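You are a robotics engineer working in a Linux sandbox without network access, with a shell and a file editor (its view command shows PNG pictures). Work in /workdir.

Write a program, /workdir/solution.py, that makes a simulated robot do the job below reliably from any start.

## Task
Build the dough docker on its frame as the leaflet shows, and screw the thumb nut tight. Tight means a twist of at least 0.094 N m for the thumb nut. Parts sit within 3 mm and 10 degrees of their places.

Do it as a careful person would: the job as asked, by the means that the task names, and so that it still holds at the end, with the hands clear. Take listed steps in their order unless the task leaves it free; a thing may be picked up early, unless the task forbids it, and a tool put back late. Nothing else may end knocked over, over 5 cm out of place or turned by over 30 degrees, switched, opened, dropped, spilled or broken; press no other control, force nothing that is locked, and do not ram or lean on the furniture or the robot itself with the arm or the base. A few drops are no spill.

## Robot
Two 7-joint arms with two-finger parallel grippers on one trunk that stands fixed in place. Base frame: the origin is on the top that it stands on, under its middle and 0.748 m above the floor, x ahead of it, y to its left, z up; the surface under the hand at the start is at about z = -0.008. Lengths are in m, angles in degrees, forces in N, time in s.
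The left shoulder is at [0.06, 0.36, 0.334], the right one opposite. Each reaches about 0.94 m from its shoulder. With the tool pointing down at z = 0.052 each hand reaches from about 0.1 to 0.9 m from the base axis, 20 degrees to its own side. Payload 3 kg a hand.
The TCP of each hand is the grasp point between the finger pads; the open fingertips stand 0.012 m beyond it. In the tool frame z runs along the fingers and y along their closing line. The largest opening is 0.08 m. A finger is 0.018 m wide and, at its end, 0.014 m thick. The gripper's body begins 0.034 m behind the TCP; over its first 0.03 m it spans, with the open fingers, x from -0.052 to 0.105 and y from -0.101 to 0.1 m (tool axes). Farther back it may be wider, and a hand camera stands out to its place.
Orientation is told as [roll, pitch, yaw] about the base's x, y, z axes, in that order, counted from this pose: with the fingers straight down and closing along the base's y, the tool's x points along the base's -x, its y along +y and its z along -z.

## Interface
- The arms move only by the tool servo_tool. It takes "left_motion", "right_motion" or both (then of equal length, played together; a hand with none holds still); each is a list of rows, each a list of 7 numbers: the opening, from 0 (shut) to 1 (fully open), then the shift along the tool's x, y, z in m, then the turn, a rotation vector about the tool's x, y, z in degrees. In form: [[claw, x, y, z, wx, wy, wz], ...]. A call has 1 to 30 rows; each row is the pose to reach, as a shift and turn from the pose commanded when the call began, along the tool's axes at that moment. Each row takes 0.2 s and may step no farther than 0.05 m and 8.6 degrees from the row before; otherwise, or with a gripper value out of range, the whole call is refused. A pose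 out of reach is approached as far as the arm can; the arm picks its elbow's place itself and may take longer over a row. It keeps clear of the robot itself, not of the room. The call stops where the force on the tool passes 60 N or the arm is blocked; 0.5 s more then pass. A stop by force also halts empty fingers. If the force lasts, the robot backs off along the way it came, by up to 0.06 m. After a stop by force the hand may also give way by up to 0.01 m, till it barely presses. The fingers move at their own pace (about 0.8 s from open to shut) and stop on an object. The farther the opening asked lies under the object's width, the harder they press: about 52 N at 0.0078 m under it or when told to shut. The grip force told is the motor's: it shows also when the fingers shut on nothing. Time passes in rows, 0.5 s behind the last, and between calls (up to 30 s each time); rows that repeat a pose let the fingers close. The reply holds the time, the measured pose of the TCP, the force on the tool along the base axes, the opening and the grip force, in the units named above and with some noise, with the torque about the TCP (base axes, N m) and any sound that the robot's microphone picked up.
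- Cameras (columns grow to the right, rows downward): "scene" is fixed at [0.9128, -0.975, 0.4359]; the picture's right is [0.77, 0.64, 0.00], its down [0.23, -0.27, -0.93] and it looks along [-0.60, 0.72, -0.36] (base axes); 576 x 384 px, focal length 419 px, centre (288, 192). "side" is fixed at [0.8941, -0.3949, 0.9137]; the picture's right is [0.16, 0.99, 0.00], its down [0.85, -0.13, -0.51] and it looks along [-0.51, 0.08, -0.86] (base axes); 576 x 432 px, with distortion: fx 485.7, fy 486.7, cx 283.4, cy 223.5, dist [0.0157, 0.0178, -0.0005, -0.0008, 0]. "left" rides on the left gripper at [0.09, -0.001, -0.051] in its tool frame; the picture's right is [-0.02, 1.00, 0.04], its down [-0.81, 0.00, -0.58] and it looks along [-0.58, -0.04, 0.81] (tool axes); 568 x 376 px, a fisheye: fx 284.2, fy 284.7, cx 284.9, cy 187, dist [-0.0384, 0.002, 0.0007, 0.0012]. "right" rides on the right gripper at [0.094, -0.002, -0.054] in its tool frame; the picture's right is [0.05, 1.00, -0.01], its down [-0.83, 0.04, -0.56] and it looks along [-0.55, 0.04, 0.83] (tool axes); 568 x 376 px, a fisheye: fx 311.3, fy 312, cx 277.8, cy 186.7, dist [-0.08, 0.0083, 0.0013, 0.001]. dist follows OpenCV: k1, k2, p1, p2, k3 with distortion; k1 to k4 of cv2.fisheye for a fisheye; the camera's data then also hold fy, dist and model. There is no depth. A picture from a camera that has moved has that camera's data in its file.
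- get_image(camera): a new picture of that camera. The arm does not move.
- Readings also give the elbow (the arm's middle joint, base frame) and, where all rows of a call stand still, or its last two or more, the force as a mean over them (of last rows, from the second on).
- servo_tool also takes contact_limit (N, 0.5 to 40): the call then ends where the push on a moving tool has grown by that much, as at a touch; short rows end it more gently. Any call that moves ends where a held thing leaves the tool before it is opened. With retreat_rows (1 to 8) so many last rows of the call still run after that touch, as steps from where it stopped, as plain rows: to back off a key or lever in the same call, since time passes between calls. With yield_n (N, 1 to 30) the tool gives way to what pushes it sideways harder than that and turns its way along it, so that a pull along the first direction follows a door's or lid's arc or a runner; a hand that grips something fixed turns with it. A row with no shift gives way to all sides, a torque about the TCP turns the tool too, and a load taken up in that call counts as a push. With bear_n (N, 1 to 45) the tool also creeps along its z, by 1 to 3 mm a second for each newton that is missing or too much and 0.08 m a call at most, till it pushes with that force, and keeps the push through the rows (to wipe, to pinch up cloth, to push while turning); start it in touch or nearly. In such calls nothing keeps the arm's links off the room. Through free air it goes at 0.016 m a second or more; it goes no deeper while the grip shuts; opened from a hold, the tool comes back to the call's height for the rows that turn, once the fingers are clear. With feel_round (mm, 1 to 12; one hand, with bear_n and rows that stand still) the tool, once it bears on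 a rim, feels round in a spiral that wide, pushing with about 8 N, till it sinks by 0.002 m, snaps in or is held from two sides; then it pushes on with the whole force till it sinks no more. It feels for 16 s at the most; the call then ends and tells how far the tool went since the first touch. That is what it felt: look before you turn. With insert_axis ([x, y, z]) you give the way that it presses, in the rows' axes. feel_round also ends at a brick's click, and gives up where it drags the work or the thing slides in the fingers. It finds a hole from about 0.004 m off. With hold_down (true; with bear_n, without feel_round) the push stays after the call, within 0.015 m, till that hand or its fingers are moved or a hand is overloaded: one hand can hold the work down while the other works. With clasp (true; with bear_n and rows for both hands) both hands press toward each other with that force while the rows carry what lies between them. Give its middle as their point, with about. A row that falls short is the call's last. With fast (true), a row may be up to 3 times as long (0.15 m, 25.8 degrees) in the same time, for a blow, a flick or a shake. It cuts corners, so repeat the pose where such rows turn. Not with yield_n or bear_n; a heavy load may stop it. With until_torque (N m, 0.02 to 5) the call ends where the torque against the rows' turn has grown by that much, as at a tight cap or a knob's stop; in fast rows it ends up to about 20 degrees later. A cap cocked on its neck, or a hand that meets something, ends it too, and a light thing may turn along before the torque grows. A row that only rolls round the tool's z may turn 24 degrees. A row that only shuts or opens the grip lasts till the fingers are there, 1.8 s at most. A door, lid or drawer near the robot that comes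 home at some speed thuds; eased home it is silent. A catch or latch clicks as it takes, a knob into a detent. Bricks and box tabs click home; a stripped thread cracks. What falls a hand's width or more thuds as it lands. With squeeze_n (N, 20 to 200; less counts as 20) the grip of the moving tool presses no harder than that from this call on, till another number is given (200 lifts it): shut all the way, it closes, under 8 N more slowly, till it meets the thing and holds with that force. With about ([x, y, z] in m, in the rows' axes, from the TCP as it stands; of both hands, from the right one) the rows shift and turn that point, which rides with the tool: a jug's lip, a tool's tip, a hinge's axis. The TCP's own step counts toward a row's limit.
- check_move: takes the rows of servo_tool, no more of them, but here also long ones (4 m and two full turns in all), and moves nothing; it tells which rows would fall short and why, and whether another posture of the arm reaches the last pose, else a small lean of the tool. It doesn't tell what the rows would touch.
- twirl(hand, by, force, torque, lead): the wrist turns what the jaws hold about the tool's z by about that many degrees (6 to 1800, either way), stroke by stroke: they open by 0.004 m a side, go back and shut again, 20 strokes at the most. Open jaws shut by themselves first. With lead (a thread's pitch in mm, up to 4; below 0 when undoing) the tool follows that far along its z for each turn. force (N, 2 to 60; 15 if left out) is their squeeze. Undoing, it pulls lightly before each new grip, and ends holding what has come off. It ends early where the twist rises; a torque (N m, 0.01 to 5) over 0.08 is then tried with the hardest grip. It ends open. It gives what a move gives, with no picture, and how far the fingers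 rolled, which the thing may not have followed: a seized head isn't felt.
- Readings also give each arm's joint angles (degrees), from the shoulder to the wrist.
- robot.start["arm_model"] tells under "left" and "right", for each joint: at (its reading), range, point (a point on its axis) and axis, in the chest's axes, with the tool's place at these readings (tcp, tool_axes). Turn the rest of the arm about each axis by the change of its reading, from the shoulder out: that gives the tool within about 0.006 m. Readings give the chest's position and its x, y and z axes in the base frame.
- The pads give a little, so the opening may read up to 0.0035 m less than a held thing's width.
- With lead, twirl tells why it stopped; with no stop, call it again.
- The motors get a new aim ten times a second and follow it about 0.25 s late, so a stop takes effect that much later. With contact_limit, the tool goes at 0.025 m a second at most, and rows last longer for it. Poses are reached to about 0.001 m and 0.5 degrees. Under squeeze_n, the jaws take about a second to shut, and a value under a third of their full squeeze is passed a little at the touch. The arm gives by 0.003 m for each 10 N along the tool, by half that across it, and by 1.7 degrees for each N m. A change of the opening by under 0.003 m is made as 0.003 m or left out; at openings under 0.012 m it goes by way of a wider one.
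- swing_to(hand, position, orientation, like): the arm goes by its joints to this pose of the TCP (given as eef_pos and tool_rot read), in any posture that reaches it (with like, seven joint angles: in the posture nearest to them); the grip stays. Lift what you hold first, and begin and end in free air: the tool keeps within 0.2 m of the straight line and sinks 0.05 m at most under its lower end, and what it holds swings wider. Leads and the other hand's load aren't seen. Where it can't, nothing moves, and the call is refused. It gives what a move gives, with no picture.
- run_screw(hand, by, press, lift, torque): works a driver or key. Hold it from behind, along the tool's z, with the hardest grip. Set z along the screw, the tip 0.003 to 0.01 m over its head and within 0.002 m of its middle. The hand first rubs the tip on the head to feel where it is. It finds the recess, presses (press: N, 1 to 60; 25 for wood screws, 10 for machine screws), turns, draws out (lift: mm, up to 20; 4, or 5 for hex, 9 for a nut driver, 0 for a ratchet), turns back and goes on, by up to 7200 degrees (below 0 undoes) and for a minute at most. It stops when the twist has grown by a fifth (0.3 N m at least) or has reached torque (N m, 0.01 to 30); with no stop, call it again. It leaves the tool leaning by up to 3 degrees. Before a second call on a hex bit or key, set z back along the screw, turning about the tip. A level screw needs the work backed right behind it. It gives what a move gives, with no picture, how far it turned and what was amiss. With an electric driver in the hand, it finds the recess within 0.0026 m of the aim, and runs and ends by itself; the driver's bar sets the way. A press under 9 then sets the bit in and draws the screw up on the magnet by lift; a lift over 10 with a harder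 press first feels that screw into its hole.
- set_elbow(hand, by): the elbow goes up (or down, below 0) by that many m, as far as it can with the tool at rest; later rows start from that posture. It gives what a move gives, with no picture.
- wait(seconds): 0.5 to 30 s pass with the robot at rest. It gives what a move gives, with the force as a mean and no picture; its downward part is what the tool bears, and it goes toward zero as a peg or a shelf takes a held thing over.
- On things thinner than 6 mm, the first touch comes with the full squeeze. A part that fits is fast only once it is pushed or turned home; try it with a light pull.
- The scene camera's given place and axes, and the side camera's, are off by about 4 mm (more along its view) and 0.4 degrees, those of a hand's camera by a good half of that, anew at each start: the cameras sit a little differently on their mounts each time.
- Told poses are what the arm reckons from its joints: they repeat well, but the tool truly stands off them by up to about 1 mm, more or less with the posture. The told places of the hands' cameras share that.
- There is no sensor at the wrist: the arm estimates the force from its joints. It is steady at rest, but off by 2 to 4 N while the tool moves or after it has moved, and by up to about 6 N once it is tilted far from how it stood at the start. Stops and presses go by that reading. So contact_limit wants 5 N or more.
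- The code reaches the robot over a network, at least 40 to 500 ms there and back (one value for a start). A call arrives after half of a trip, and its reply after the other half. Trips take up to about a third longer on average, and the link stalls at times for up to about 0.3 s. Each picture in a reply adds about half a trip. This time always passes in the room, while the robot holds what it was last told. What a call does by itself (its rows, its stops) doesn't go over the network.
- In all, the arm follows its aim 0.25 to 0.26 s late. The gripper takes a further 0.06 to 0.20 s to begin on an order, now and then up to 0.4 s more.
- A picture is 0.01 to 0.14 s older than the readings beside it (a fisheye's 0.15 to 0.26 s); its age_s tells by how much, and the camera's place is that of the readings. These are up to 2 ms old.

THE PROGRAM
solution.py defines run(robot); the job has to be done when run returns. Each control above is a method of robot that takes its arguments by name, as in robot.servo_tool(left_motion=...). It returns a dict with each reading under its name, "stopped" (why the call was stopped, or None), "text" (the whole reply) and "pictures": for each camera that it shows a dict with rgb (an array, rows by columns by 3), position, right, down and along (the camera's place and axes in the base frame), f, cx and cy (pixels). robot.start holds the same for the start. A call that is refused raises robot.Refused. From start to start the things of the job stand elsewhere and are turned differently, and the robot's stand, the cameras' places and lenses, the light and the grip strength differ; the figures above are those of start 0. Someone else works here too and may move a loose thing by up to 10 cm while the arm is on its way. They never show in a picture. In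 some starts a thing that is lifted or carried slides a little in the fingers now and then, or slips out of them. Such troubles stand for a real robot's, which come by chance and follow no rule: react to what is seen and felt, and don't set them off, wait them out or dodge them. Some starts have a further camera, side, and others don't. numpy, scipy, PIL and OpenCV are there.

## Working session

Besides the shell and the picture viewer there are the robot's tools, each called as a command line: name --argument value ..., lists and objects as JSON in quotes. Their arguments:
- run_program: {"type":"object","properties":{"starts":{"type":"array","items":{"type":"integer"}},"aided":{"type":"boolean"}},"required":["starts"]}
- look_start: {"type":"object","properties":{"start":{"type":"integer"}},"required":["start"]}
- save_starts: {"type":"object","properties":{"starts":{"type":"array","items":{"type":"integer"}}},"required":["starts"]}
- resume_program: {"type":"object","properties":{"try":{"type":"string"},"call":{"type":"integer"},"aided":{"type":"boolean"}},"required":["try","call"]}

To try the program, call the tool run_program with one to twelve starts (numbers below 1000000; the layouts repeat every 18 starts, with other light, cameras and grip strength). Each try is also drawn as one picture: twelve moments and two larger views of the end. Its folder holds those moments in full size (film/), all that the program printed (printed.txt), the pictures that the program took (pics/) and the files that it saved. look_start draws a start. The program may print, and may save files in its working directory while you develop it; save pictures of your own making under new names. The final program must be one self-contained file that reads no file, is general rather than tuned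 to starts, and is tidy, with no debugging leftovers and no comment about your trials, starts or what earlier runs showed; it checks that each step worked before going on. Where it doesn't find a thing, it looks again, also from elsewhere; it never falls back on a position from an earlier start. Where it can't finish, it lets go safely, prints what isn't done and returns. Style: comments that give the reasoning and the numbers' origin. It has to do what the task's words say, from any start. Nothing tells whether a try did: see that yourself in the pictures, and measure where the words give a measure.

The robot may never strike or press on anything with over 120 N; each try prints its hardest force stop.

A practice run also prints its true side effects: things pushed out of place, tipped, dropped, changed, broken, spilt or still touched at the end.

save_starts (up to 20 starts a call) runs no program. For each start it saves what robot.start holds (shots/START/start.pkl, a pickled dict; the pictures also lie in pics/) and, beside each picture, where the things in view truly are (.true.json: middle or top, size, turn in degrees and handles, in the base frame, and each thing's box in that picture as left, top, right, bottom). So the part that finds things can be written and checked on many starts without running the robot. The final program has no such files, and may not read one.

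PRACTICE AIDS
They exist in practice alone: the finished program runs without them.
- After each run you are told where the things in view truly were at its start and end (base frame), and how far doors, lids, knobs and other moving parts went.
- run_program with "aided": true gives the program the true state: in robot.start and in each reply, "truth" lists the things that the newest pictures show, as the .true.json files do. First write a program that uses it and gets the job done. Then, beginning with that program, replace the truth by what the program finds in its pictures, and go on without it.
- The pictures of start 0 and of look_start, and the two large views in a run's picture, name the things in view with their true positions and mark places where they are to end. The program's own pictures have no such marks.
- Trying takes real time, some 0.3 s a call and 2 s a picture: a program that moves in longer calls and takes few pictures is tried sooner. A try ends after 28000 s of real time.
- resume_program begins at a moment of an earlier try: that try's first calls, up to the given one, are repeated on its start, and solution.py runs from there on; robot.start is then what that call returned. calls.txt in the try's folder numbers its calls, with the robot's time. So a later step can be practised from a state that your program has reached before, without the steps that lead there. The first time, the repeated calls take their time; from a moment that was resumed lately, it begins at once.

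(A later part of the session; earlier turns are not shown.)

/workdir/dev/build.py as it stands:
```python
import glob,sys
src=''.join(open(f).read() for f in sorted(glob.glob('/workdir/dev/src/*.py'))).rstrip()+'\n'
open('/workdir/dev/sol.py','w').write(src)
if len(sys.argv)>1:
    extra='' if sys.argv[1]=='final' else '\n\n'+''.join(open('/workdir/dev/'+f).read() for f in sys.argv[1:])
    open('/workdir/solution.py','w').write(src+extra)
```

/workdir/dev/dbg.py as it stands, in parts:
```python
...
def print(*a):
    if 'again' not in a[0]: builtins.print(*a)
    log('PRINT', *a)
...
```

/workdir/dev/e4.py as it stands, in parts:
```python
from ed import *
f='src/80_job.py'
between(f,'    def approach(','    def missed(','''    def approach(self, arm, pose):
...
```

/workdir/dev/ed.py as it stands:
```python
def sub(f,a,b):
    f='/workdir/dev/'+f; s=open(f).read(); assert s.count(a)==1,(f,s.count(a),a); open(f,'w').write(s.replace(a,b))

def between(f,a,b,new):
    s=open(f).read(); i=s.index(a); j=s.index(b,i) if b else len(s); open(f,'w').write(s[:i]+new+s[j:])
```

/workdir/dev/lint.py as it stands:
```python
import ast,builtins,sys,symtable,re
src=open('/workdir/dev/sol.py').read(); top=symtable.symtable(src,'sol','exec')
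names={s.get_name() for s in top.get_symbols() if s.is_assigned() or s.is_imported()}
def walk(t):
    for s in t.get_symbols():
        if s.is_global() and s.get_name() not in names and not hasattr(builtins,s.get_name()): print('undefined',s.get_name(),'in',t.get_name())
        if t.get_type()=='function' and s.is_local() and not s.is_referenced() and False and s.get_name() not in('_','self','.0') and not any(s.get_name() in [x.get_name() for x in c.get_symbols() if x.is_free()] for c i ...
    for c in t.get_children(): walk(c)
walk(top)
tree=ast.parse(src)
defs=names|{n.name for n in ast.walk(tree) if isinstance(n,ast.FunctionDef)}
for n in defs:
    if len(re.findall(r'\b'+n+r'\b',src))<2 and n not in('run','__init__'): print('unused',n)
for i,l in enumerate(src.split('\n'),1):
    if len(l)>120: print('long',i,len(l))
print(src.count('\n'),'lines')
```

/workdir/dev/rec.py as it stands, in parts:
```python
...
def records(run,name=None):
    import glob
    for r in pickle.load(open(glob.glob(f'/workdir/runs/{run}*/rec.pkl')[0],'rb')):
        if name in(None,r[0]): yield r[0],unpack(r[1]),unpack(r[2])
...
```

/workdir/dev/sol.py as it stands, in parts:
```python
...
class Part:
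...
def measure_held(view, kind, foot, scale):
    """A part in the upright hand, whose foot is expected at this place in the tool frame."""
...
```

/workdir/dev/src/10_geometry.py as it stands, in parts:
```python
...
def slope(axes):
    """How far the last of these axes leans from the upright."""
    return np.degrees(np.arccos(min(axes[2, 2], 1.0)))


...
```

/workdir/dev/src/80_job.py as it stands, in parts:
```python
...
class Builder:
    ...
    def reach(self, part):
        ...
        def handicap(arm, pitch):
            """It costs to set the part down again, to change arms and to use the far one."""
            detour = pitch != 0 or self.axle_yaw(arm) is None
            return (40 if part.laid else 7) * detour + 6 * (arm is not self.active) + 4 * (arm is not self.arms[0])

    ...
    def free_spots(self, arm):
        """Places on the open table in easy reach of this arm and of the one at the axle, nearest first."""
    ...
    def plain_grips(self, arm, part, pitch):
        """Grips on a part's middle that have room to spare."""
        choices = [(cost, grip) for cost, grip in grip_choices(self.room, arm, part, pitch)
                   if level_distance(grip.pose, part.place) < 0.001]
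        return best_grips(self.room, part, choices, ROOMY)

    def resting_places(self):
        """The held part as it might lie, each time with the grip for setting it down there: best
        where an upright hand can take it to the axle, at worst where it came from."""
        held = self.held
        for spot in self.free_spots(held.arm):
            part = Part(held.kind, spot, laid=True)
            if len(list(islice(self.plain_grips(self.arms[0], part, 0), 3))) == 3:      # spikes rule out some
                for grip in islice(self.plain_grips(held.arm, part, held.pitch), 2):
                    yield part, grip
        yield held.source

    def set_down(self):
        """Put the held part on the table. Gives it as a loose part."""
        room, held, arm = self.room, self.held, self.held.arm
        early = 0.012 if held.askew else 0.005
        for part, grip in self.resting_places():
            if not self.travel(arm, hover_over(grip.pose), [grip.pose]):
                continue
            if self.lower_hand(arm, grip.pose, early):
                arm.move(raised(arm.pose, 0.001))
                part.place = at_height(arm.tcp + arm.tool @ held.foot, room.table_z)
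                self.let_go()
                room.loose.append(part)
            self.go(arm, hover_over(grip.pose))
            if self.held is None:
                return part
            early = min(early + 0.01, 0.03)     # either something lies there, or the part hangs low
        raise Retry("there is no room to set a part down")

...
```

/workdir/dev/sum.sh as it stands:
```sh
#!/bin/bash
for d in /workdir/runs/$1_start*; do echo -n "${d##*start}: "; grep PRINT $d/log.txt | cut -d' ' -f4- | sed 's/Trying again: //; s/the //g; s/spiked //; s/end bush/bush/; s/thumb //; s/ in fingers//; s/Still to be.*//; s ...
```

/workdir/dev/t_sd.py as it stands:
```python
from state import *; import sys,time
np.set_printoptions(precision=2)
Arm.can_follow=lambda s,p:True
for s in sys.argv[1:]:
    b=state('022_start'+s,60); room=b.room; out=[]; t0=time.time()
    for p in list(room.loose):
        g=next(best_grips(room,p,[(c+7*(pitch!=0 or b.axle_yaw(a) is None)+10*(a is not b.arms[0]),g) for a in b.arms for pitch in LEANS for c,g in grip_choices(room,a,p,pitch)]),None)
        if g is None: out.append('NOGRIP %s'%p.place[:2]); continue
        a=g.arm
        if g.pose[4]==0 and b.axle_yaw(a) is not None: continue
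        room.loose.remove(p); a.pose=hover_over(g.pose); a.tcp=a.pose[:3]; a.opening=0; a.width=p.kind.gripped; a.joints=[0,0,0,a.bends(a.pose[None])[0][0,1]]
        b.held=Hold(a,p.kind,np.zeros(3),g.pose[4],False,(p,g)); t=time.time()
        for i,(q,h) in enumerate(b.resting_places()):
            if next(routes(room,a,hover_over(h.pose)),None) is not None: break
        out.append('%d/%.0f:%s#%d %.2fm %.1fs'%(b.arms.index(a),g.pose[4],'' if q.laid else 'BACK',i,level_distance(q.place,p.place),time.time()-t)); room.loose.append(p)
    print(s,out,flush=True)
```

View /workdir/view/a.png

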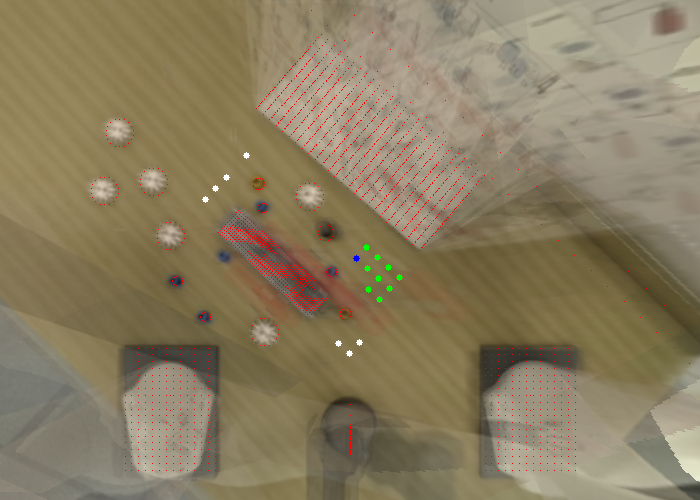

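```bash
cd /workdir/dev; cat > /tmp/e.py <<'E'
import sys; sys.path.insert(0,'/workdir/dev')
from ed import *
J='src/80_job.py'
between('/workdir/dev/'+J,'    def resting_places','    def set_down','''    def resting_places(self):
        """The held part as it might lie, each time with the grip for setting it down there: best
        where an upright hand can take it to the axle, at worst where it came from."""
        held = self.held
        for wanted in (3, 0):       # upright grips to choose from, since a disc's spikes rule out some
            for spot in self.free_spots(held.arm):
                part = Part(held.kind, spot, laid=True)
                if len(list(islice(self.plain_grips(self.arms[0], part, 0), wanted))) == wanted:
                    for grip in islice(self.plain_grips(held.arm, part, held.pitch), 2):
                        yield part, grip
        yield held.source

''')
sub(J,"return (40 if part.laid else 7) * detour + 6 * (arm is not self.active) + 4 * (arm is not self.arms[0])",
"return (5 if part.laid else 1) * (7 * detour + 4 * (arm is not self.arms[0])) + 6 * (arm is not self.active)")
sub(J,"It costs to set the part down again, to change arms and to use the far one.","It costs to set the part down again, to use the far arm and to change arms.")
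E
python3 /tmp/e.py; python3 build.py; python3 t_sd.py 131; python3 lint.py; cat > t_f.py <<'E'
from rec import *; import sol,sys
for s in sys.argv[1:]:
    o={}
    for n,a,fit in records('022_start'+s,'measure_held'):
        f=measure_held(*a); v=a[0]; mid=(f.place+a[1].height/2*f.axes[:,2]-v.tcp)@v.tool
        o.setdefault(a[1].name[-4:],[]).append([(mid[0]-a[2][0])*1e3,slope(f.axes),f.share*10])
    print(s,*['%s %s..%s'%(k,np.min(v,0),np.max(v,0)) for k,v in o.items()])
E
(python3 t_f.py 126 132 > /tmp/a & python3 t_f.py 139 147 >/tmp/b; wait); cat /tmp/a /tmp/b
```

```text
131 ['0/-7:#0 0.10m 0.2s', '1/-7:#0 0.26m 0.7s', '0/8:#0 0.03m 0.0s', '0/22:#0 0.12m 0.3s', '0/-25:#0 0.16m 0.3s', '0/-25:#0 0.07m 0.2s', '0/-25:#0 0.16m 0.1s', '0/36:#0 0.33m 0.5s']
1640 lines
126 bush [-0.3  0.4  7.9]..[0.5 1.  9.5] disc [0.  0.4 4.6]..[0.7 1.1 5.8] acer [-0.6  0.   8.2]..[0.3 1.4 9. ]  nut [-0.4  0.5  5.3]..[1.8 3.2 6.8]
132 bush [-0.7  0.   7.5]..[-0.5  0.5  8.7] disc [-0.4  0.   4.8]..[0.8 1.2 5.8] acer [-1.4  0.   8.1]..[-0.6  0.7  9.2]  nut [-0.9  2.2  7.8]..[-0.8  2.6  7.9]
139 bush [-0.3  0.   7.6]..[0.2 0.6 9. ] disc [0.2 0.  4.8]..[1.  1.2 6.1] acer [-0.6  0.   8.3]..[-0.   0.3  9.2]  nut [-0.8  2.   6.6]..[-0.6  2.6  8. ]
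147 bush [-0.3  0.   8. ]..[0.4 0.3 9.1] disc [0.  0.  4.3]..[2.9 2.1 5.4] acer [-0.5  0.   7.9]..[0.1 0.7 9.1]  nut [-0.4  2.4  7.1]..[-0.4  2.8  8. ]
```

```bash
cd /workdir/dev; python3 build.py dbg.py
```

```text
(no output)
```

run_program --starts '[131,134,136,138,145,151,148,153,155,158,159,160]' --aided true

```text
start 131: the program ran to its end; ended at 1267 s after 768 calls; force stops 0; side effects: none; picture: runs/025_start131/film.png
truly, at the start (base frame, m): end bush middle [0.223, 0.008, -0.004], turned 17.0 degrees; spiked disc middle [0.586, 0.461, -0.002], turned 179.0 degrees; spacer middle [0.337, 0.251, -0.003], turned 37.0 degrees; spiked disc middle [0.487, 0.392, -0.002], turned 94.0 degrees; spacer middle [0.307, 0.035, -0.003], turned 119.0 degrees; spiked disc middle [0.38, 0.358, -0.002], turned -55.0 degrees; spacer middle [0.436, 0.175, -0.003], turned 90.0 degrees; spiked disc middle [0.457, 0.08, -0.002], turned 161.0 degrees; spacer middle [0.217, 0.289, -0.003], turned 33.0 degrees; spiked disc middle [0.469, 0.491, -0.002], turned -88.0 degrees; spacer middle [0.288, 0.346, -0.003], turned -145.0 degrees; spiked disc middle [0.186, 0.169, -0.002], turned 21.0 degrees; end bush middle [0.485, 0.183, -0.004], turned 92.0 degrees; thumb nut middle [0.388, 0.046, 0.003], turned -55.0 degrees; leaflet middle [0.565, -0.042, 0.128], turned -131.0 degrees; docker frame middle [0.321, 0.148, 0.091], turned -133.0 degrees
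truly, at the end (base frame, m): end bush middle [0.223, 0.008, -0.004], turned 17.0 degrees; spiked disc middle [0.392, 0.219, 0.129], turned 167.0 degrees; spacer middle [0.337, 0.25, -0.003], turned 37.0 degrees; spiked disc middle [0.391, 0.22, 0.085], turned 76.0 degrees; spacer middle [0.391, 0.22, 0.096], turned -27.0 degrees; spiked disc middle [0.39, 0.22, 0.042], turned -14.0 degrees; spacer middle [0.392, 0.22, 0.118], turned -89.0 degrees; spiked disc middle [0.39, 0.22, 0.063], turned 139.0 degrees; spacer middle [0.391, 0.22, 0.074], turned 14.0 degrees; spiked disc middle [0.391, 0.22, 0.107], turned -163.0 degrees; spacer middle [0.391, 0.22, 0.052], turned -177.0 degrees; spiked disc middle [0.155, 0.184, -0.002], turned 31.0 degrees; end bush middle [0.39, 0.221, 0.032], turned 62.0 degrees; thumb nut middle [0.388, 0.046, 0.003], turned -55.0 degrees
Not done: no spacer was found that a hand can pick up. Still to be fitted: spacer, spiked disc, end bush, thumb nut.

start 134: the program did not end by itself; ended at 731 s after 408 calls; force stops 0; side effects: none; picture: runs/025_start134/film.png
truly, at the start (base frame, m): end bush middle [0.432, 0.37, 0.001], turned -96.0 degrees; spiked disc middle [0.765, 0.302, 0.003], turned 68.0 degrees; spacer middle [0.209, 0.026, 0.002], turned 125.0 degrees; spiked disc middle [0.657, 0.245, 0.003], turned -48.0 degrees; spacer middle [0.577, 0.323, 0.002], turned 161.0 degrees; spiked disc middle [0.467, 0.054, 0.003], turned 168.0 degrees; spacer middle [0.314, 0.017, 0.002], turned -97.0 degrees; spiked disc middle [0.184, 0.178, 0.003], turned 65.0 degrees; spacer middle [0.018, 0.144, 0.002], turned 124.0 degrees; spiked disc middle [0.409, 0.004, 0.003], turned 139.0 degrees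; spacer middle [0.332, -0.035, 0.002], turned 68.0 degrees; spiked disc middle [0.466, 0.45, 0.003], turned 38.0 degrees; end bush middle [0.263, 0.038, 0.001], turned -10.0 degrees; thumb nut middle [0.378, 0.263, 0.008], turned -163.0 degrees; leaflet middle [0.632, -0.068, 0.131], turned -139.0 degrees; docker frame middle [0.363, 0.125, 0.086], turned -141.0 degrees
truly, at the end (base frame, m): end bush middle [0.434, 0.181, 0.033], turned -107.0 degrees; spiked disc middle [0.765, 0.302, 0.003], turned 68.0 degrees; spacer middle [0.435, 0.18, 0.11], turned 152.0 degrees; spiked disc middle [0.435, 0.181, 0.08], turned -52.0 degrees; spacer middle [0.434, 0.181, 0.051], turned 158.0 degrees; spiked disc middle [0.434, 0.181, 0.042], turned -175.0 degrees; spacer middle [0.435, 0.181, 0.071], turned 79.0 degrees; spiked disc middle [0.436, 0.18, 0.119], turned -111.0 degrees; spacer middle [0.224, 0.094, 0.002], turned -124.0 degrees; spiked disc middle [0.434, 0.181, 0.061], turned -112.0 degrees; spacer middle [0.435, 0.181, 0.09], turned 113.0 degrees; spiked disc middle [0.435, 0.18, 0.1], turned 10.0 degrees; end bush middle [0.262, 0.039, 0.001], turned -10.0 degrees; thumb nut middle [0.378, 0.263, 0.008], turned -163.0 degrees; docker frame middle [0.363, 0.125, 0.086], turned -142.0 degrees; leaflet middle [0.632, -0.068, 0.131], turned -139.0 degrees

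start 136: the program ran to its end; ended at 1097 s after 639 calls; force stops 0; side effects: none; picture: runs/025_start136/film.png
truly, at the start (base frame, m): end bush middle [0.631, -0.223, -0.005], turned -17.0 degrees; spiked disc middle [0.161, 0.105, -0.004], turned -129.0 degrees; spacer middle [0.423, -0.067, -0.004], turned -44.0 degrees; spiked disc middle [0.096, 0.172, -0.004], turned 131.0 degrees; spacer middle [0.349, -0.36, -0.004], turned -136.0 degrees; spiked disc middle [0.144, -0.01, -0.004], turned 174.0 degrees; spacer middle [0.348, 0.022, -0.004], turned -32.0 degrees; spiked disc middle [0.47, -0.128, -0.004], turned -13.0 degrees; spacer middle [0.388, 0.072, -0.004], turned 176.0 degrees; spiked disc middle [0.46, -0.018, -0.004], turned 10.0 degrees; spacer middle [0.37, -0.274, -0.004], turned 176.0 degrees; spiked disc middle [0.302, -0.152, -0.004], turned 44.0 degrees; end bush middle [0.226, -0.09, -0.005], turned -70.0 degrees; thumb nut middle [0.453, -0.346, 0.001], turned -22.0 degrees; leaflet middle [0.632, 0.048, 0.115], turned -36.0 degrees; docker frame middle [0.347, -0.112, 0.08], turned -47.0 degrees
truly, at the end (base frame, m): end bush middle [0.286, -0.046, 0.142], turned -18.0 degrees; spiked disc middle [0.285, -0.046, 0.074], turned -136.0 degrees; spacer middle [0.285, -0.046, 0.064], turned -46.0 degrees; spiked disc middle [0.285, -0.046, 0.113], turned 74.0 degrees; spacer middle [0.286, -0.046, 0.123], turned -90.0 degrees; spiked disc middle [0.286, -0.046, 0.035], turned -166.0 degrees; spacer middle [0.285, -0.045, 0.045], turned -50.0 degrees; spiked disc middle [0.285, -0.045, 0.094], turned -135.0 degrees; spacer middle [0.286, -0.046, 0.084], turned -91.0 degrees; spiked disc middle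 [0.285, -0.046, 0.055], turned 45.0 degrees; spacer middle [0.286, -0.046, 0.103], turned 176.0 degrees; spiked disc middle [0.286, -0.046, 0.133], turned -166.0 degrees; end bush middle [0.285, -0.045, 0.026], turned -22.0 degrees; thumb nut middle [0.286, -0.045, 0.158], turned 44.0 degrees
Done: all parts are on the axle, and the thumb nut is tight.

start 138: the program ran to its end; ended at 1212 s after 719 calls; force stops 0; side effects: pressed on still south wall with the arm or base; picture: runs/025_start138/film.png
truly, at the start (base frame, m): end bush middle [0.253, -0.247, 0.001], turned 1.0 degrees; spiked disc middle [0.139, 0.0, 0.003], turned 120.0 degrees; spacer middle [0.558, -0.48, 0.002], turned 31.0 degrees; spiked disc middle [0.052, -0.204, 0.003], turned 55.0 degrees; spacer middle [0.535, -0.359, 0.002], turned 104.0 degrees; spiked disc middle [0.633, -0.473, 0.003], turned -177.0 degrees; spacer middle [0.474, -0.108, 0.002], turned 155.0 degrees; spiked disc middle [0.495, -0.241, 0.003], turned 13.0 degrees; spacer middle [0.416, -0.077, 0.002], turned -113.0 degrees; spiked disc middle [0.281, -0.343, 0.003], turned -21.0 degrees; spacer middle [0.318, -0.163, 0.002], turned -150.0 degrees; spiked disc middle [0.659, -0.38, 0.003], turned 71.0 degrees; end bush middle [0.2, -0.075, 0.001], turned 147.0 degrees; thumb nut middle [0.425, -0.181, 0.008], turned -86.0 degrees; leaflet middle [0.627, -0.02, 0.123], turned -49.0 degrees; docker frame middle [0.416, -0.311, 0.089], turned -50.0 degrees
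truly, at the end (base frame, m): end bush middle [0.355, -0.238, 0.034], turned 31.0 degrees; spiked disc middle [0.356, -0.237, 0.083], turned 100.0 degrees; spacer middle [0.357, -0.237, 0.134], turned 16.0 degrees; spiked disc middle [0.052, -0.204, 0.003], turned 55.0 degrees; spacer middle [0.357, -0.237, 0.113], turned 1.0 degrees; spiked disc middle [0.357, -0.237, 0.124], turned -170.0 degrees; spacer middle [0.357, -0.237, 0.093], turned 155.0 degrees; spiked disc middle [0.356, -0.238, 0.063], turned 6.0 degrees; spacer middle [0.356, -0.238, 0.073], turned -114.0 degrees; spiked disc middle [0.356, -0.238, 0.043], turned 97.0 degrees; spacer middle [0.356, -0.238, 0.053], turned 97.0 degrees; spiked disc middle [0.357, -0.237, 0.103], turned 69.0 degrees; end bush middle [0.2, -0.075, 0.001], turned 147.0 degrees; thumb nut middle [0.425, -0.181, 0.008], turned -86.0 degrees
Not done: no spiked disc was found that a hand can pick up. Still to be fitted: spiked disc, end bush, thumb nut.

start 145: the program ran to its end; ended at 1063 s after 584 calls; force stops 0; side effects: none; picture: runs/025_start145/film.png
truly, at the start (base frame, m): end bush middle [0.175, 0.117, 0.002], turned -106.0 degrees; spiked disc middle [0.725, 0.427, 0.003], turned -64.0 degrees; spacer middle [0.313, 0.014, 0.003], turned -180.0 degrees; spiked disc middle [0.519, 0.343, 0.003], turned 88.0 degrees; spacer middle [0.103, 0.168, 0.003], turned 31.0 degrees; spiked disc middle [0.53, 0.244, 0.003], turned -141.0 degrees; spacer middle [0.246, -0.014, 0.003], turned 170.0 degrees; spiked disc middle [0.661, 0.165, 0.003], turned 172.0 degrees; spacer middle [0.293, 0.332, 0.003], turned -70.0 degrees; spiked disc middle [0.466, 0.458, 0.003], turned -84.0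 degrees; spacer middle [0.248, 0.248, 0.003], turned -169.0 degrees; spiked disc middle [0.316, 0.253, 0.003], turned -135.0 degrees; end bush middle [0.446, 0.07, 0.002], turned -150.0 degrees; thumb nut middle [0.579, 0.321, 0.008], turned -76.0 degrees; leaflet middle [0.525, -0.121, 0.13], turned -150.0 degrees; docker frame middle [0.337, 0.117, 0.091], turned -141.0 degrees
truly, at the end (base frame, m): end bush middle [0.413, 0.177, 0.156], turned -121.0 degrees; spiked disc middle [0.413, 0.177, 0.147], turned -80.0 degrees; spacer middle [0.412, 0.178, 0.075], turned -28.0 degrees; spiked disc middle [0.413, 0.177, 0.085], turned 69.0 degrees; spacer middle [0.413, 0.177, 0.137], turned 16.0 degrees; spiked disc middle [0.413, 0.177, 0.065], turned -171.0 degrees; spacer middle [0.413, 0.177, 0.116], turned -110.0 degrees; spiked disc middle [0.413, 0.177, 0.106], turned 160.0 degrees; spacer middle [0.413, 0.177, 0.096], turned -69.0 degrees; spiked disc middle [0.413, 0.177, 0.126], turned -80.0 degrees; spacer middle [0.413, 0.177, 0.055], turned -126.0 degrees; spiked disc middle [0.412, 0.178, 0.044], turned -142.0 degrees; end bush middle [0.412, 0.177, 0.035], turned -30.0 degrees; thumb nut middle [0.413, 0.177, 0.173], turned 65.0 degrees
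Done: all parts are on the axle, and the thumb nut is tight.

start 151: the program ran to its end; ended at 1003 s after 552 calls; force stops 0; side effects: none; picture: runs/025_start151/film.png
truly, at the start (base frame, m): end bush middle [0.431, -0.022, -0.005], turned -165.0 degrees; spiked disc middle [0.239, 0.538, -0.004], turned -101.0 degrees; spacer middle [0.28, -0.037, -0.004], turned -90.0 degrees; spiked disc middle [0.261, 0.649, -0.004], turned 152.0 degrees; spacer middle [0.373, -0.056, -0.004], turned -168.0 degrees; spiked disc middle [0.271, 0.444, -0.004], turned 152.0 degrees; spacer middle [0.376, 0.059, -0.004], turned 31.0 degrees; spiked disc middle [0.505, 0.434, -0.004], turned -81.0 degrees; spacer middle [0.487, 0.176, -0.004], turned 30.0 degrees; spiked disc middle [0.526, 0.285, -0.004], turned -161.0 degrees; spacer middle [0.291, 0.07, -0.004], turned 159.0 degrees; spiked disc middle [0.462, 0.588, -0.004], turned -171.0 degrees; end bush middle [0.332, 0.371, -0.005], turned 37.0 degrees; thumb nut middle [0.252, 0.289, 0.001], turned 9.0 degrees; docker frame middle [0.392, 0.247, 0.08], turned -96.0 degrees; leaflet middle [0.715, 0.373, 0.131], turned -97.0 degrees
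truly, at the end (base frame, m): end bush middle [0.403, 0.337, 0.142], turned -166.0 degrees; spiked disc middle [0.403, 0.337, 0.113], turned -128.0 degrees; spacer middle [0.403, 0.337, 0.104], turned -87.0 degrees; spiked disc middle [0.403, 0.337, 0.133], turned 142.0 degrees; spacer middle [0.403, 0.337, 0.123], turned -169.0 degrees; spiked disc middle [0.403, 0.337, 0.074], turned 143.0 degrees; spacer middle [0.403, 0.337, 0.065], turned 27.0 degrees; spiked disc middle [0.403, 0.337, 0.055], turned -97.0 degrees; spacer middle [0.403, 0.337, 0.045], turned 129.0 degrees; spiked disc middle [0.403, 0.337, 0.035], turned 173.0 degrees; spacer middle [0.403, 0.337, 0.084], turned -168.0 degrees; spiked disc middle [0.403, 0.337, 0.094], turned 173.0 degrees; end bush middle [0.403, 0.337, 0.027], turned 83.0 degrees; thumb nut middle [0.403, 0.337, 0.158], turned -99.0 degrees
Done: all parts are on the axle, and the thumb nut is tight.

start 148: the program ran to its end; ended at 1222 s after 655 calls; force stops 0; side effects: none; picture: runs/025_start148/film.png
truly, at the start (base frame, m): end bush middle [0.451, -0.083, -0.002], turned 6.0 degrees; spiked disc middle [0.184, 0.006, -0.001], turned 31.0 degrees; spacer middle [0.547, -0.264, -0.001], turned 86.0 degrees; spiked disc middle [0.124, -0.188, -0.001], turned 106.0 degrees; spacer middle [0.713, -0.251, -0.001], turned 115.0 degrees; spiked disc middle [0.121, -0.08, -0.001], turned 76.0 degrees; spacer middle [0.262, -0.062, -0.001], turned 168.0 degrees; spiked disc middle [0.367, -0.025, -0.001], turned -29.0 degrees; spacer middle [0.194, -0.249, -0.001], turned -35.0 degrees; spiked disc middle [0.279, 0.144, -0.001], turned -33.0 degrees; spacer middle [0.568, -0.094, -0.001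], turned 93.0 degrees; spiked disc middle [0.496, -0.363, -0.001], turned -66.0 degrees; end bush middle [0.489, -0.137, -0.002], turned -40.0 degrees; thumb nut middle [0.306, -0.232, 0.004], turned -21.0 degrees; docker frame middle [0.41, -0.194, 0.089], turned -49.0 degrees; leaflet middle [0.63, 0.081, 0.126], turned -48.0 degrees
truly, at the end (base frame, m): end bush middle [0.345, -0.121, 0.032], turned 65.0 degrees; spiked disc middle [0.346, -0.121, 0.062], turned 17.0 degrees; spacer middle [0.346, -0.12, 0.114], turned 23.0 degrees; spiked disc middle [0.346, -0.12, 0.083], turned 133.0 degrees; spacer middle [0.346, -0.12, 0.135], turned 118.0 degrees; spiked disc middle [0.346, -0.12, 0.104], turned 131.0 degrees; spacer middle [0.346, -0.121, 0.051], turned 161.0 degrees; spiked disc middle [0.346, -0.121, 0.041], turned -17.0 degrees; spacer middle [0.346, -0.121, 0.072], turned 25.0 degrees; spiked disc middle [0.346, -0.12, 0.125], turned -45.0 degrees; spacer middle [0.346, -0.12, 0.093], turned 108.0 degrees; spiked disc middle [0.346, -0.12, 0.146], turned -45.0 degrees; end bush middle [0.346, -0.12, 0.155], turned -7.0 degrees; thumb nut middle [0.346, -0.12, 0.172], turned 0.0 degrees
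Done: all parts are on the axle, and the thumb nut is tight.

start 153: the program ran to its end; ended at 890 s after 517 calls; force stops 1, the hardest at 60 N; side effects: none; picture: runs/025_start153/film.png
truly, at the start (base frame, m): end bush middle [0.575, -0.257, -0.005], turned -153.0 degrees; spiked disc middle [0.284, -0.108, -0.004], turned -93.0 degrees; spacer middle [0.696, -0.343, -0.004], turned 91.0 degrees; spiked disc middle [0.189, 0.024, -0.004], turned 55.0 degrees; spacer middle [0.649, -0.41, -0.004], turned 37.0 degrees; spiked disc middle [0.402, -0.112, -0.004], turned -105.0 degrees; spacer middle [0.418, -0.296, -0.004], turned 48.0 degrees; spiked disc middle [0.409, 0.031, -0.004], turned 70.0 degrees; spacer middle [0.495, -0.097, -0.004], turned 50.0 degrees; spiked disc middle [0.691, -0.56, -0.004], turned -148.0 degrees; spacer middle [0.564, -0.143, -0.004], turned 77.0 degrees; spiked disc middle [0.285, -0.284, -0.004], turned -151.0 degrees; end bush middle [0.651, -0.343, -0.005], turned -26.0 degrees; thumb nut middle [0.457, -0.408, 0.001], turned -63.0 degrees; docker frame middle [0.5, -0.294, 0.084], turned -49.0 degrees; leaflet middle [0.738, -0.058, 0.129], turned -47.0 degrees
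truly, at the end (base frame, m): end bush middle [0.439, -0.223, 0.028], turned 177.0 degrees; spiked disc middle [0.44, -0.223, 0.078], turned -110.0 degrees; spacer middle [0.441, -0.222, 0.129], turned 105.0 degrees; spiked disc middle [0.441, -0.222, 0.119], turned 40.0 degrees; spacer middle [0.441, -0.222, 0.109], turned 65.0 degrees; spiked disc middle [0.44, -0.223, 0.037], turned -110.0 degrees; spacer middle [0.44, -0.223, 0.047], turned 76.0 degrees; spiked disc middle [0.441, -0.222, 0.099], turned 70.0 degrees; spacer middle [0.44, -0.223, 0.068], turned 63.0 degrees; spiked disc middle [0.441, -0.222, 0.14], turned -111.0 degrees; spacer middle [0.44, -0.222, 0.088], turned 76.0 degrees; spiked disc middle [0.44, -0.223, 0.058], turned -21.0 degrees; end bush middle [0.441, -0.222, 0.149], turned -28.0 degrees; thumb nut middle [0.441, -0.221, 0.166], turned -133.0 degrees
Done: all parts are on the axle, and the thumb nut is tight.

start 155: the program ran to its end; ended at 988 s after 542 calls; force stops 0; side effects: none; picture: runs/025_start155/film.png
truly, at the start (base frame, m): end bush middle [0.454, -0.474, 0.001], turned 73.0 degrees; spiked disc middle [0.571, -0.134, 0.003], turned 130.0 degrees; spacer middle [0.541, -0.059, 0.002], turned 146.0 degrees; spiked disc middle [0.349, -0.081, 0.003], turned -23.0 degrees; spacer middle [0.73, -0.339, 0.002], turned 137.0 degrees; spiked disc middle [0.645, -0.393, 0.003], turned 41.0 degrees; spacer middle [0.356, -0.203, 0.002], turned 96.0 degrees; spiked disc middle [0.631, -0.271, 0.003], turned 164.0 degrees; spacer middle [0.832, -0.297, 0.002], turned 164.0 degrees; spiked disc middle [0.52, -0.415, 0.003], turned 113.0 degrees; spacer middle [0.698, -0.183, 0.002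], turned 90.0 degrees; spiked disc middle [0.237, -0.142, 0.003], turned -95.0 degrees; end bush middle [0.21, 0.029, 0.001], turned -22.0 degrees; thumb nut middle [0.458, -0.095, 0.008], turned 24.0 degrees; leaflet middle [0.688, 0.048, 0.127], turned -41.0 degrees; docker frame middle [0.5, -0.248, 0.093], turned -39.0 degrees
truly, at the end (base frame, m): end bush middle [0.423, -0.186, 0.036], turned 118.0 degrees; spiked disc middle [0.424, -0.187, 0.066], turned 143.0 degrees; spacer middle [0.424, -0.186, 0.077], turned 145.0 degrees; spiked disc middle [0.424, -0.186, 0.045], turned -39.0 degrees; spacer middle [0.424, -0.186, 0.119], turned 137.0 degrees; spiked disc middle [0.424, -0.185, 0.15], turned 21.0 degrees; spacer middle [0.424, -0.187, 0.056], turned 96.0 degrees; spiked disc middle [0.424, -0.186, 0.108], turned -157.0 degrees; spacer middle [0.424, -0.185, 0.14], turned 165.0 degrees; spiked disc middle [0.423, -0.185, 0.129], turned 112.0 degrees; spacer middle [0.424, -0.186, 0.098], turned 109.0 degrees; spiked disc middle [0.424, -0.186, 0.087], turned -97.0 degrees; end bush middle [0.424, -0.185, 0.16], turned -22.0 degrees; thumb nut middle [0.424, -0.185, 0.177], turned 73.0 degrees
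Done: all parts are on the axle, and the thumb nut is tight.

start 158: the program ran to its end; ended at 1124 s after 571 calls; force stops 0; side effects: none; picture: runs/025_start158/film.png
truly, at the start (base frame, m): end bush middle [0.209, 0.183, 0.0], turned 177.0 degrees; spiked disc middle [0.583, 0.191, 0.001], turned -86.0 degrees; spacer middle [0.521, 0.399, 0.001], turned 177.0 degrees; spiked disc middle [0.56, 0.523, 0.001], turned -1.0 degrees; spacer middle [0.643, 0.441, 0.001], turned -169.0 degrees; spiked disc middle [0.504, 0.211, 0.001], turned 127.0 degrees; spacer middle [0.441, 0.107, 0.001], turned 108.0 degrees; spiked disc middle [0.251, -0.034, 0.001], turned 42.0 degrees; spacer middle [0.238, 0.131, 0.001], turned -124.0 degrees; spiked disc middle [0.291, 0.464, 0.001], turned -73.0 degrees; spacer middle [0.292, 0.086, 0.001], turned 113.0 degrees; spiked disc middle [0.313, 0.368, 0.001], turned -60.0 degrees; end bush middle [0.066, 0.105, 0.0], turned 59.0 degrees; thumb nut middle [0.478, 0.063, 0.007], turned -80.0 degrees; leaflet middle [0.671, 0.011, 0.128], turned -142.0 degrees; docker frame middle [0.406, 0.217, 0.09], turned -136.0 degrees
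truly, at the end (base frame, m): end bush middle [0.476, 0.284, 0.034], turned -174.0 degrees; spiked disc middle [0.476, 0.283, 0.064], turned -76.0 degrees; spacer middle [0.476, 0.284, 0.053], turned 176.0 degrees; spiked disc middle [0.477, 0.283, 0.105], turned -16.0 degrees; spacer middle [0.477, 0.283, 0.095], turned -169.0 degrees; spiked disc middle [0.476, 0.284, 0.043], turned -106.0 degrees; spacer middle [0.477, 0.283, 0.074], turned -117.0 degrees; spiked disc middle [0.478, 0.282, 0.146], turned 45.0 degrees; spacer middle [0.478, 0.282, 0.136], turned -79.0 degrees; spiked disc middle [0.477, 0.283, 0.125], turned -106.0 degrees; spacer middle [0.477, 0.283, 0.115], turned 127.0 degrees; spiked disc middle [0.476, 0.284, 0.084], turned 14.0 degrees; end bush middle [0.478, 0.282, 0.156], turned -1.0 degrees; thumb nut middle [0.478, 0.282, 0.173], turned 120.0 degrees
Done: all parts are on the axle, and the thumb nut is tight.

start 159: the program ran to its end; ended at 1044 s after 589 calls; force stops 0; side effects: none; picture: runs/025_start159/film.png
truly, at the start (base frame, m): end bush middle [0.414, -0.494, 0.004], turned 68.0 degrees; spiked disc middle [0.109, -0.054, 0.005], turned 154.0 degrees; spacer middle [0.42, -0.319, 0.005], turned 154.0 degrees; spiked disc middle [0.476, -0.196, 0.005], turned -58.0 degrees; spacer middle [0.167, -0.202, 0.005], turned -94.0 degrees; spiked disc middle [0.336, -0.267, 0.005], turned 18.0 degrees; spacer middle [0.272, -0.434, 0.005], turned 111.0 degrees; spiked disc middle [0.446, -0.094, 0.005], turned -166.0 degrees; spacer middle [0.618, -0.198, 0.005], turned 81.0 degrees; spiked disc middle [0.637, -0.4, 0.005], turned -72.0 degrees; spacer middle [0.264, -0.279, 0.005],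 turned -72.0 degrees; spiked disc middle [0.217, -0.132, 0.005], turned 37.0 degrees; end bush middle [0.596, -0.305, 0.004], turned 72.0 degrees; thumb nut middle [0.412, -0.371, 0.01], turned -19.0 degrees; leaflet middle [0.617, 0.028, 0.13], turned -45.0 degrees; docker frame middle [0.454, -0.261, 0.09], turned -46.0 degrees
truly, at the end (base frame, m): end bush middle [0.391, -0.193, 0.153], turned 68.0 degrees; spiked disc middle [0.391, -0.193, 0.124], turned 164.0 degrees; spacer middle [0.39, -0.194, 0.055], turned 138.0 degrees; spiked disc middle [0.39, -0.194, 0.045], turned -165.0 degrees; spacer middle [0.39, -0.194, 0.094], turned -95.0 degrees; spiked disc middle [0.39, -0.194, 0.065], turned -166.0 degrees; spacer middle [0.391, -0.193, 0.134], turned 141.0 degrees; spiked disc middle [0.39, -0.194, 0.084], turned -137.0 degrees; spacer middle [0.391, -0.193, 0.114], turned 82.0 degrees; spiked disc middle [0.391, -0.193, 0.144], turned -45.0 degrees; spacer middle [0.39, -0.194, 0.075], turned -43.0 degrees; spiked disc middle [0.39, -0.194, 0.104], turned 13.0 degrees; end bush middle [0.39, -0.195, 0.036], turned -12.0 degrees; thumb nut middle [0.391, -0.192, 0.169], turned -16.0 degrees
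Done: all parts are on the axle, and the thumb nut is tight.

start 160: the program ran to its end; ended at 1803 s after 1482 calls; force stops 0; side effects: none; picture: runs/025_start160/film.png
truly, at the start (base frame, m): end bush middle [0.476, -0.444, -0.003], turned -35.0 degrees; spiked disc middle [0.067, -0.174, -0.001], turned 65.0 degrees; spacer middle [0.324, -0.459, -0.002], turned -139.0 degrees; spiked disc middle [0.334, 0.135, -0.001], turned -145.0 degrees; spacer middle [0.342, -0.495, -0.002], turned 33.0 degrees; spiked disc middle [0.232, -0.285, -0.001], turned 49.0 degrees; spacer middle [0.47, -0.153, -0.002], turned 106.0 degrees; spiked disc middle [0.169, -0.179, -0.001], turned -94.0 degrees; spacer middle [0.231, -0.178, -0.002], turned -126.0 degrees; spiked disc middle [0.307, -0.295, -0.001], turned -91.0 degrees; spacer middle [0.338, -0.39, -0.002], turned -110.0 degrees; spiked disc middle [0.06, 0.083, -0.001], turned -114.0 degrees; end bush middle [0.385, -0.065, -0.003], turned -46.0 degrees; thumb nut middle [0.534, -0.207, 0.004], turned 48.0 degrees; docker frame middle [0.401, -0.23, 0.083], turned -47.0 degrees; leaflet middle [0.616, -0.033, 0.117], turned -51.0 degrees
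truly, at the end (base frame, m): end bush middle [0.34, -0.16, 0.145], turned -34.0 degrees; spiked disc middle [0.339, -0.161, 0.077], turned 104.0 degrees; spacer middle [0.339, -0.16, 0.107], turned -147.0 degrees; spiked disc middle [0.339, -0.16, 0.097], turned -166.0 degrees; spacer middle [0.34, -0.16, 0.126], turned 34.0 degrees; spiked disc middle [0.34, -0.16, 0.136], turned 44.0 degrees; spacer middle [0.339, -0.161, 0.067], turned 137.0 degrees; spiked disc middle [0.339, -0.161, 0.058], turned -107.0 degrees; spacer middle [0.339, -0.161, 0.048], turned -110.0 degrees; spiked disc middle [0.339, -0.161, 0.038], turned 133.0 degrees; spacer middle [0.339, -0.16, 0.087], turned -139.0 degrees; spiked disc middle [0.34, -0.16, 0.116], turned -45.0 degrees; end bush middle [0.339, -0.161, 0.029], turned -1.0 degrees; thumb nut middle [0.34, -0.159, 0.161], turned -66.0 degrees
Done: all parts are on the axle, and the thumb nut is tight.
```

```bash
cd /workdir/dev; ./sum.sh 025; tail -4 ../runs/025_start134/log.txt | cut -c1-200; tail -5 ../runs/025_start134/printed.txt; grep -h "END real" ../runs/025*/log.txt | tr '\n' ';'; dmesg 2>/dev/null | tail -3; grep -h "hardest" ../runs/025_start153/log.txt | head -1 | cut -c1-400
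```

```text
131: 1 Not done: no spacer was found that a hand can pick up. 1 disc has slid. 1 disc slipped out of fingers. 7 no hand can get at spacer. 26
134: 1 disc slipped out of fingers. 2 spacer slipped out of fingers. 9
136: 1 DONE 1 bush did not go onto axle. 1 disc is no longer where it was. 16
138: 1 Not done: no disc was found that a hand can pick up. 2 left hand did not get through. 8 no hand can get at disc. 20
145: 1 DONE 6
148: 1 DONE 2 bush did not go onto axle. 1 disc is no longer where it was. 14
151: 1 DONE 15
153: 1 DONE 1 disc is no longer where it was. 3
155: 1 DONE 1 disc is no longer where it was. 2
158: 1 DONE 5
159: 1 DONE 21
160: 1 DONE 1 disc is no longer where it was. 1 left arm could not make room. 6 no hand can get at disc. 29
[403 725]   swing
[404 727] reach spacer left [224.   95.2  10.7] [23.6  0. ] aside 0 spare 11.7
[405 727] part [224.   93.2  -2.7] k 0.956 share 0.93 spacer true-fit [-0.   0.8 -0.3] tilt 180
[407 730] reach spacer left [224.   93.2  10.7] [23.6  0. ] aside 0 spare 10.2
[768 1267] END real 1763 cpu 137;[639 1097] END real 2850 cpu 62;[719 1212] END real 1681 cpu 66;[584 1063] END real 2650 cpu 58;[655 1222] END real 3287 cpu 61;[552 1003] END real 2617 cpu 55;[517 890] END real 2549 cpu 54;[542 988] END real 2643 cpu 57;[571 1123] END real 2975 cpu 57;[589 1044] END real 2829 cpu 58;[1482 1803] END real 3890 cpu 98;[121 189]   servo_tool {'contact_limit': 6} [ 413.2 -298.7    4.4] F [0.2, 2.5, 1.5] T [-0.23, -0.01, 0.04] w 0.0328 stops so far: 1, the hardest at 60 N | stopped in row 8 (right hand): the force on the tool passed its limit at 60 N (the readings are from after the stop); the commanded pose is now the measured one
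```

```bash
cd /workdir/dev; cat > lg.sh <<'E'
#!/bin/bash
# lg.sh run_start from to [width]
awk -F'[][ ]' -v a=$2 -v b=$3 '$2>=a && $2<=b' /workdir/runs/$1/log.txt | grep -v "swing$" | sed "s/ hand would fall short: row[0-9, ]*(row//; s/no clear posture reaches the last pose from here/NOPOST/; s/another posture of the arm reaches the last pose/OTHERPOST/; s/the arm would meet//; s/; it does with.*//; s/ (1 is at the shoulder)//; s/ degrees//; s/stops so far: [0-9]*, the hardest at [0-9]* N//; s/ F \[.*\] w / w /; s/true-fit/tf/" | cut -c1-${4:-130} | awk '{k=$0; sub(/^\[[0-9 ]*\]/,"",k); gsub(/[0-9.]+/,"",k); if ($3=="check" && k==last) {n++} else {if(n) print "   (+" n ")"; n=0; print}; last=k}'
E
chmod +x lg.sh; ./lg.sh 025_start131 40 110 | head -40; echo; ./lg.sh 025_start153 112 124 200
```

```text
[41 66] frame [388.4 222.2  -7.1] k 1.056 share 0.48 tf [ 1.5 -0.3  0.5] k 1.055 dyaw 0.0 tilt 0
[41 66]   parts [2, 6, 5, 1]
[41 66] ADD 0 end bush
[43 85]   ELBOW left 0.145 [15.2, -61.3, -19.6, 150.0, -17.0, 89.9, -9.2]
[45 89]   ELBOW left 0.099 [-27.4, -40.8, -16.8, 110.0, -11.5, 109.6, -29.2]
[52 102] reach spacer right [331.4 251.8   7.3] [-28.  -7.] aside 0 spare 8.5
[53 102] part [336.  251.6  -7.1] k 1.054 share 0.91 spacer tf [ 1.  -0.6 -0.9] tilt 0
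[55 104] reach spacer right [330.7 254.5   7.3] [-28.  -7.] aside 0 spare 10.3
[56 104] part [336.1 251.6  -7.1] k 1.055 share 0.91 spacer tf [ 0.9 -0.6 -0.9] tilt 0
[58 111]   servo_tool {'contact_limit': 6} [330.7 254.4   5.6] w 0.0333 touch
[65 126]   servo_tool {'contact_limit': 6} [330.7 254.6   6.3] w 0.0196 touch
[74 142] reach spacer right [432.  174.4   7.3] [137. -13.] aside 0 spare 10.4
[75 142] part [436.  175.5  -7.8] k 1.057 share 0.93 spacer tf [-0.  -0.5 -0.2] tilt 0
[77 145] reach spacer right [436.  175.5   5.6] [137.   0.] aside 0 spare 5.6
[78 145] part [436.  175.7  -7.8] k 1.067 share 0.86 spacer tf [-0.  -0.7 -0.2] tilt 0
[80 152]   servo_tool {'contact_limit': 6} [435.5 175.7   4.7] w 0.0325 touch
[83 155] held [435.7 175.8  -7.6] k 1.045 share 0.74 spacer tf [ 0.3 -0.8 -0.4] tilt 0 exp [ 0.3 -0.  13.3] got [-0.2 -0.2 13.4] r
[91 174]   servo_tool {'contact_limit': 6} [374.6 -11.4   5.4] w 0.0199 touch
[97 183] reach end bush right [486.  183.4   7.6] [-43.  15.] aside 0 spare 10.7
[98 183] part [483.9 184.   -7.7] k 1.084 share 0.85 end bush tf [ 1.1 -1.  -0.3] tilt 0
[100 186] reach end bush right [483.9 184.    8.2] [-43.  22.] aside 0 spare 13.3
[101 186] part [483.9 183.8  -7.7] k 1.087 share 0.78 end bush tf [ 1.1 -0.8 -0.3] tilt 0
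[103 192]   servo_tool {'contact_limit': 6} [484.6 184.    7.2] w 0.0358 touch

[112 175] stacked [ 438.  -221.8   31.2] k 1.003 share 0.78 spiked disc tf [-1.   0.8  0.8] tilt 0 dyaw -0.0 dz -1.5 yaw -0.1
[112 175] ADD 2 spacer
[115 180] reach spacer right [ 414.6 -300.6    5.3] [26.1 -7. ] aside 0 spare 9.2
[116 180] part [ 418.6 -296.3   -9.1] k 0.999 share 0.93 spacer tf [-0.6  0.3  0.1] tilt 0
[118 183] reach spacer right [ 413.3 -299.     5.3] [26.1 -7. ] aside 0 spare 9.7
[119 183] part [ 418.7 -296.2   -9.1] k 0.999 share 0.94 spacer tf [-0.7  0.2  0.1] tilt 0
[121 189]   servo_tool {'contact_limit': 6} [ 413.2 -298.7    4.4] w 0.0328  | stopped in row 8 (right hand): the force on the tool passed its limit at 60 N (the readings are from after the stop); the
```

```bash
cd /workdir/dev; grep -n "PRINT\|ADD" ../runs/025_start138/log.txt | cut -c1-90 | sed -n 5,30p | grep -v "ADD [6-9]"; grep -B6 -A3 "did not get through" ../runs/025_start138/log.txt | grep -v check | cut -c1-330
```

```text
69:[193 351] ADD 4 spacer
78:[216 390] ADD 5 spiked disc
83:[221 399] PRINT Trying again: no hand can get at the spiked disc.
151:[391 691] ADD 10 spacer
161:[415 733] ADD 11 spiked disc
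162:[415 733] PRINT Trying again: no hand can get at the spiked disc.
163:[415 733] PRINT Trying again: no hand can get at the spiked disc.
186:[473 815] PRINT Trying again: the left hand did not get through.
189:[475 820] PRINT Trying again: the left hand did not get through.
269:[715 1201] PRINT Trying again: no hand can get at the spiked disc.
270:[715 1201] PRINT Trying again: no hand can get at the spiked disc.
271:[715 1201] PRINT Trying again: no hand can get at the spiked disc.
272:[715 1201] PRINT Trying again: no hand can get at the spiked disc.
273:[715 1201] PRINT Trying again: no hand can get at the spiked disc.
274:[715 1201] PRINT Not done: no spiked disc was found that a hand can pick up. Still to 
[464 798]   swing
[473 815]   ELBOW left 0.179 [97.5, -66.4, -36.9, 174.1, -36.8, 75.3, -29.6]
[473 815]   servo_tool {} [164.  152.8 248.5] F [2.7, 0.3, 0.0] T [-0.02, 0.32, 0.08] w 0.0352 the left forearm leant on something, up to 772 N | hardest press of base, trunk or arm so far: 762 N | stops so far: 1 | stopped in row 6 (left hand): the arm was blocked (forearm on something outside); the commanded pose is now the me
[473 815] PRINT Trying again: the left hand did not get through.
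[475 820]   ELBOW left 0.181 [98.2, -63.4, -38.7, 173.8, -36.8, 74.0, -28.9]
[475 820]   servo_tool {} [164.9 153.1 238. ] F [2.3, -0.4, 0.5] T [0.09, 0.27, 0.01] w 0.0352 the left forearm leant on something, up to 1025 N | hardest press of base, trunk or arm so far: 1024 N | stops so far: 2 | stopped in row 2 (left hand): the arm was blocked; the commanded pose is now the measured one
[475 820] PRINT Trying again: the left hand did not get through.
[477 823]   ELBOW left 0.151 [116.9, -38.0, -44.6, 142.6, -27.3, 68.5, -24.0]
[478 826]   swing
[483 835]   swing
```

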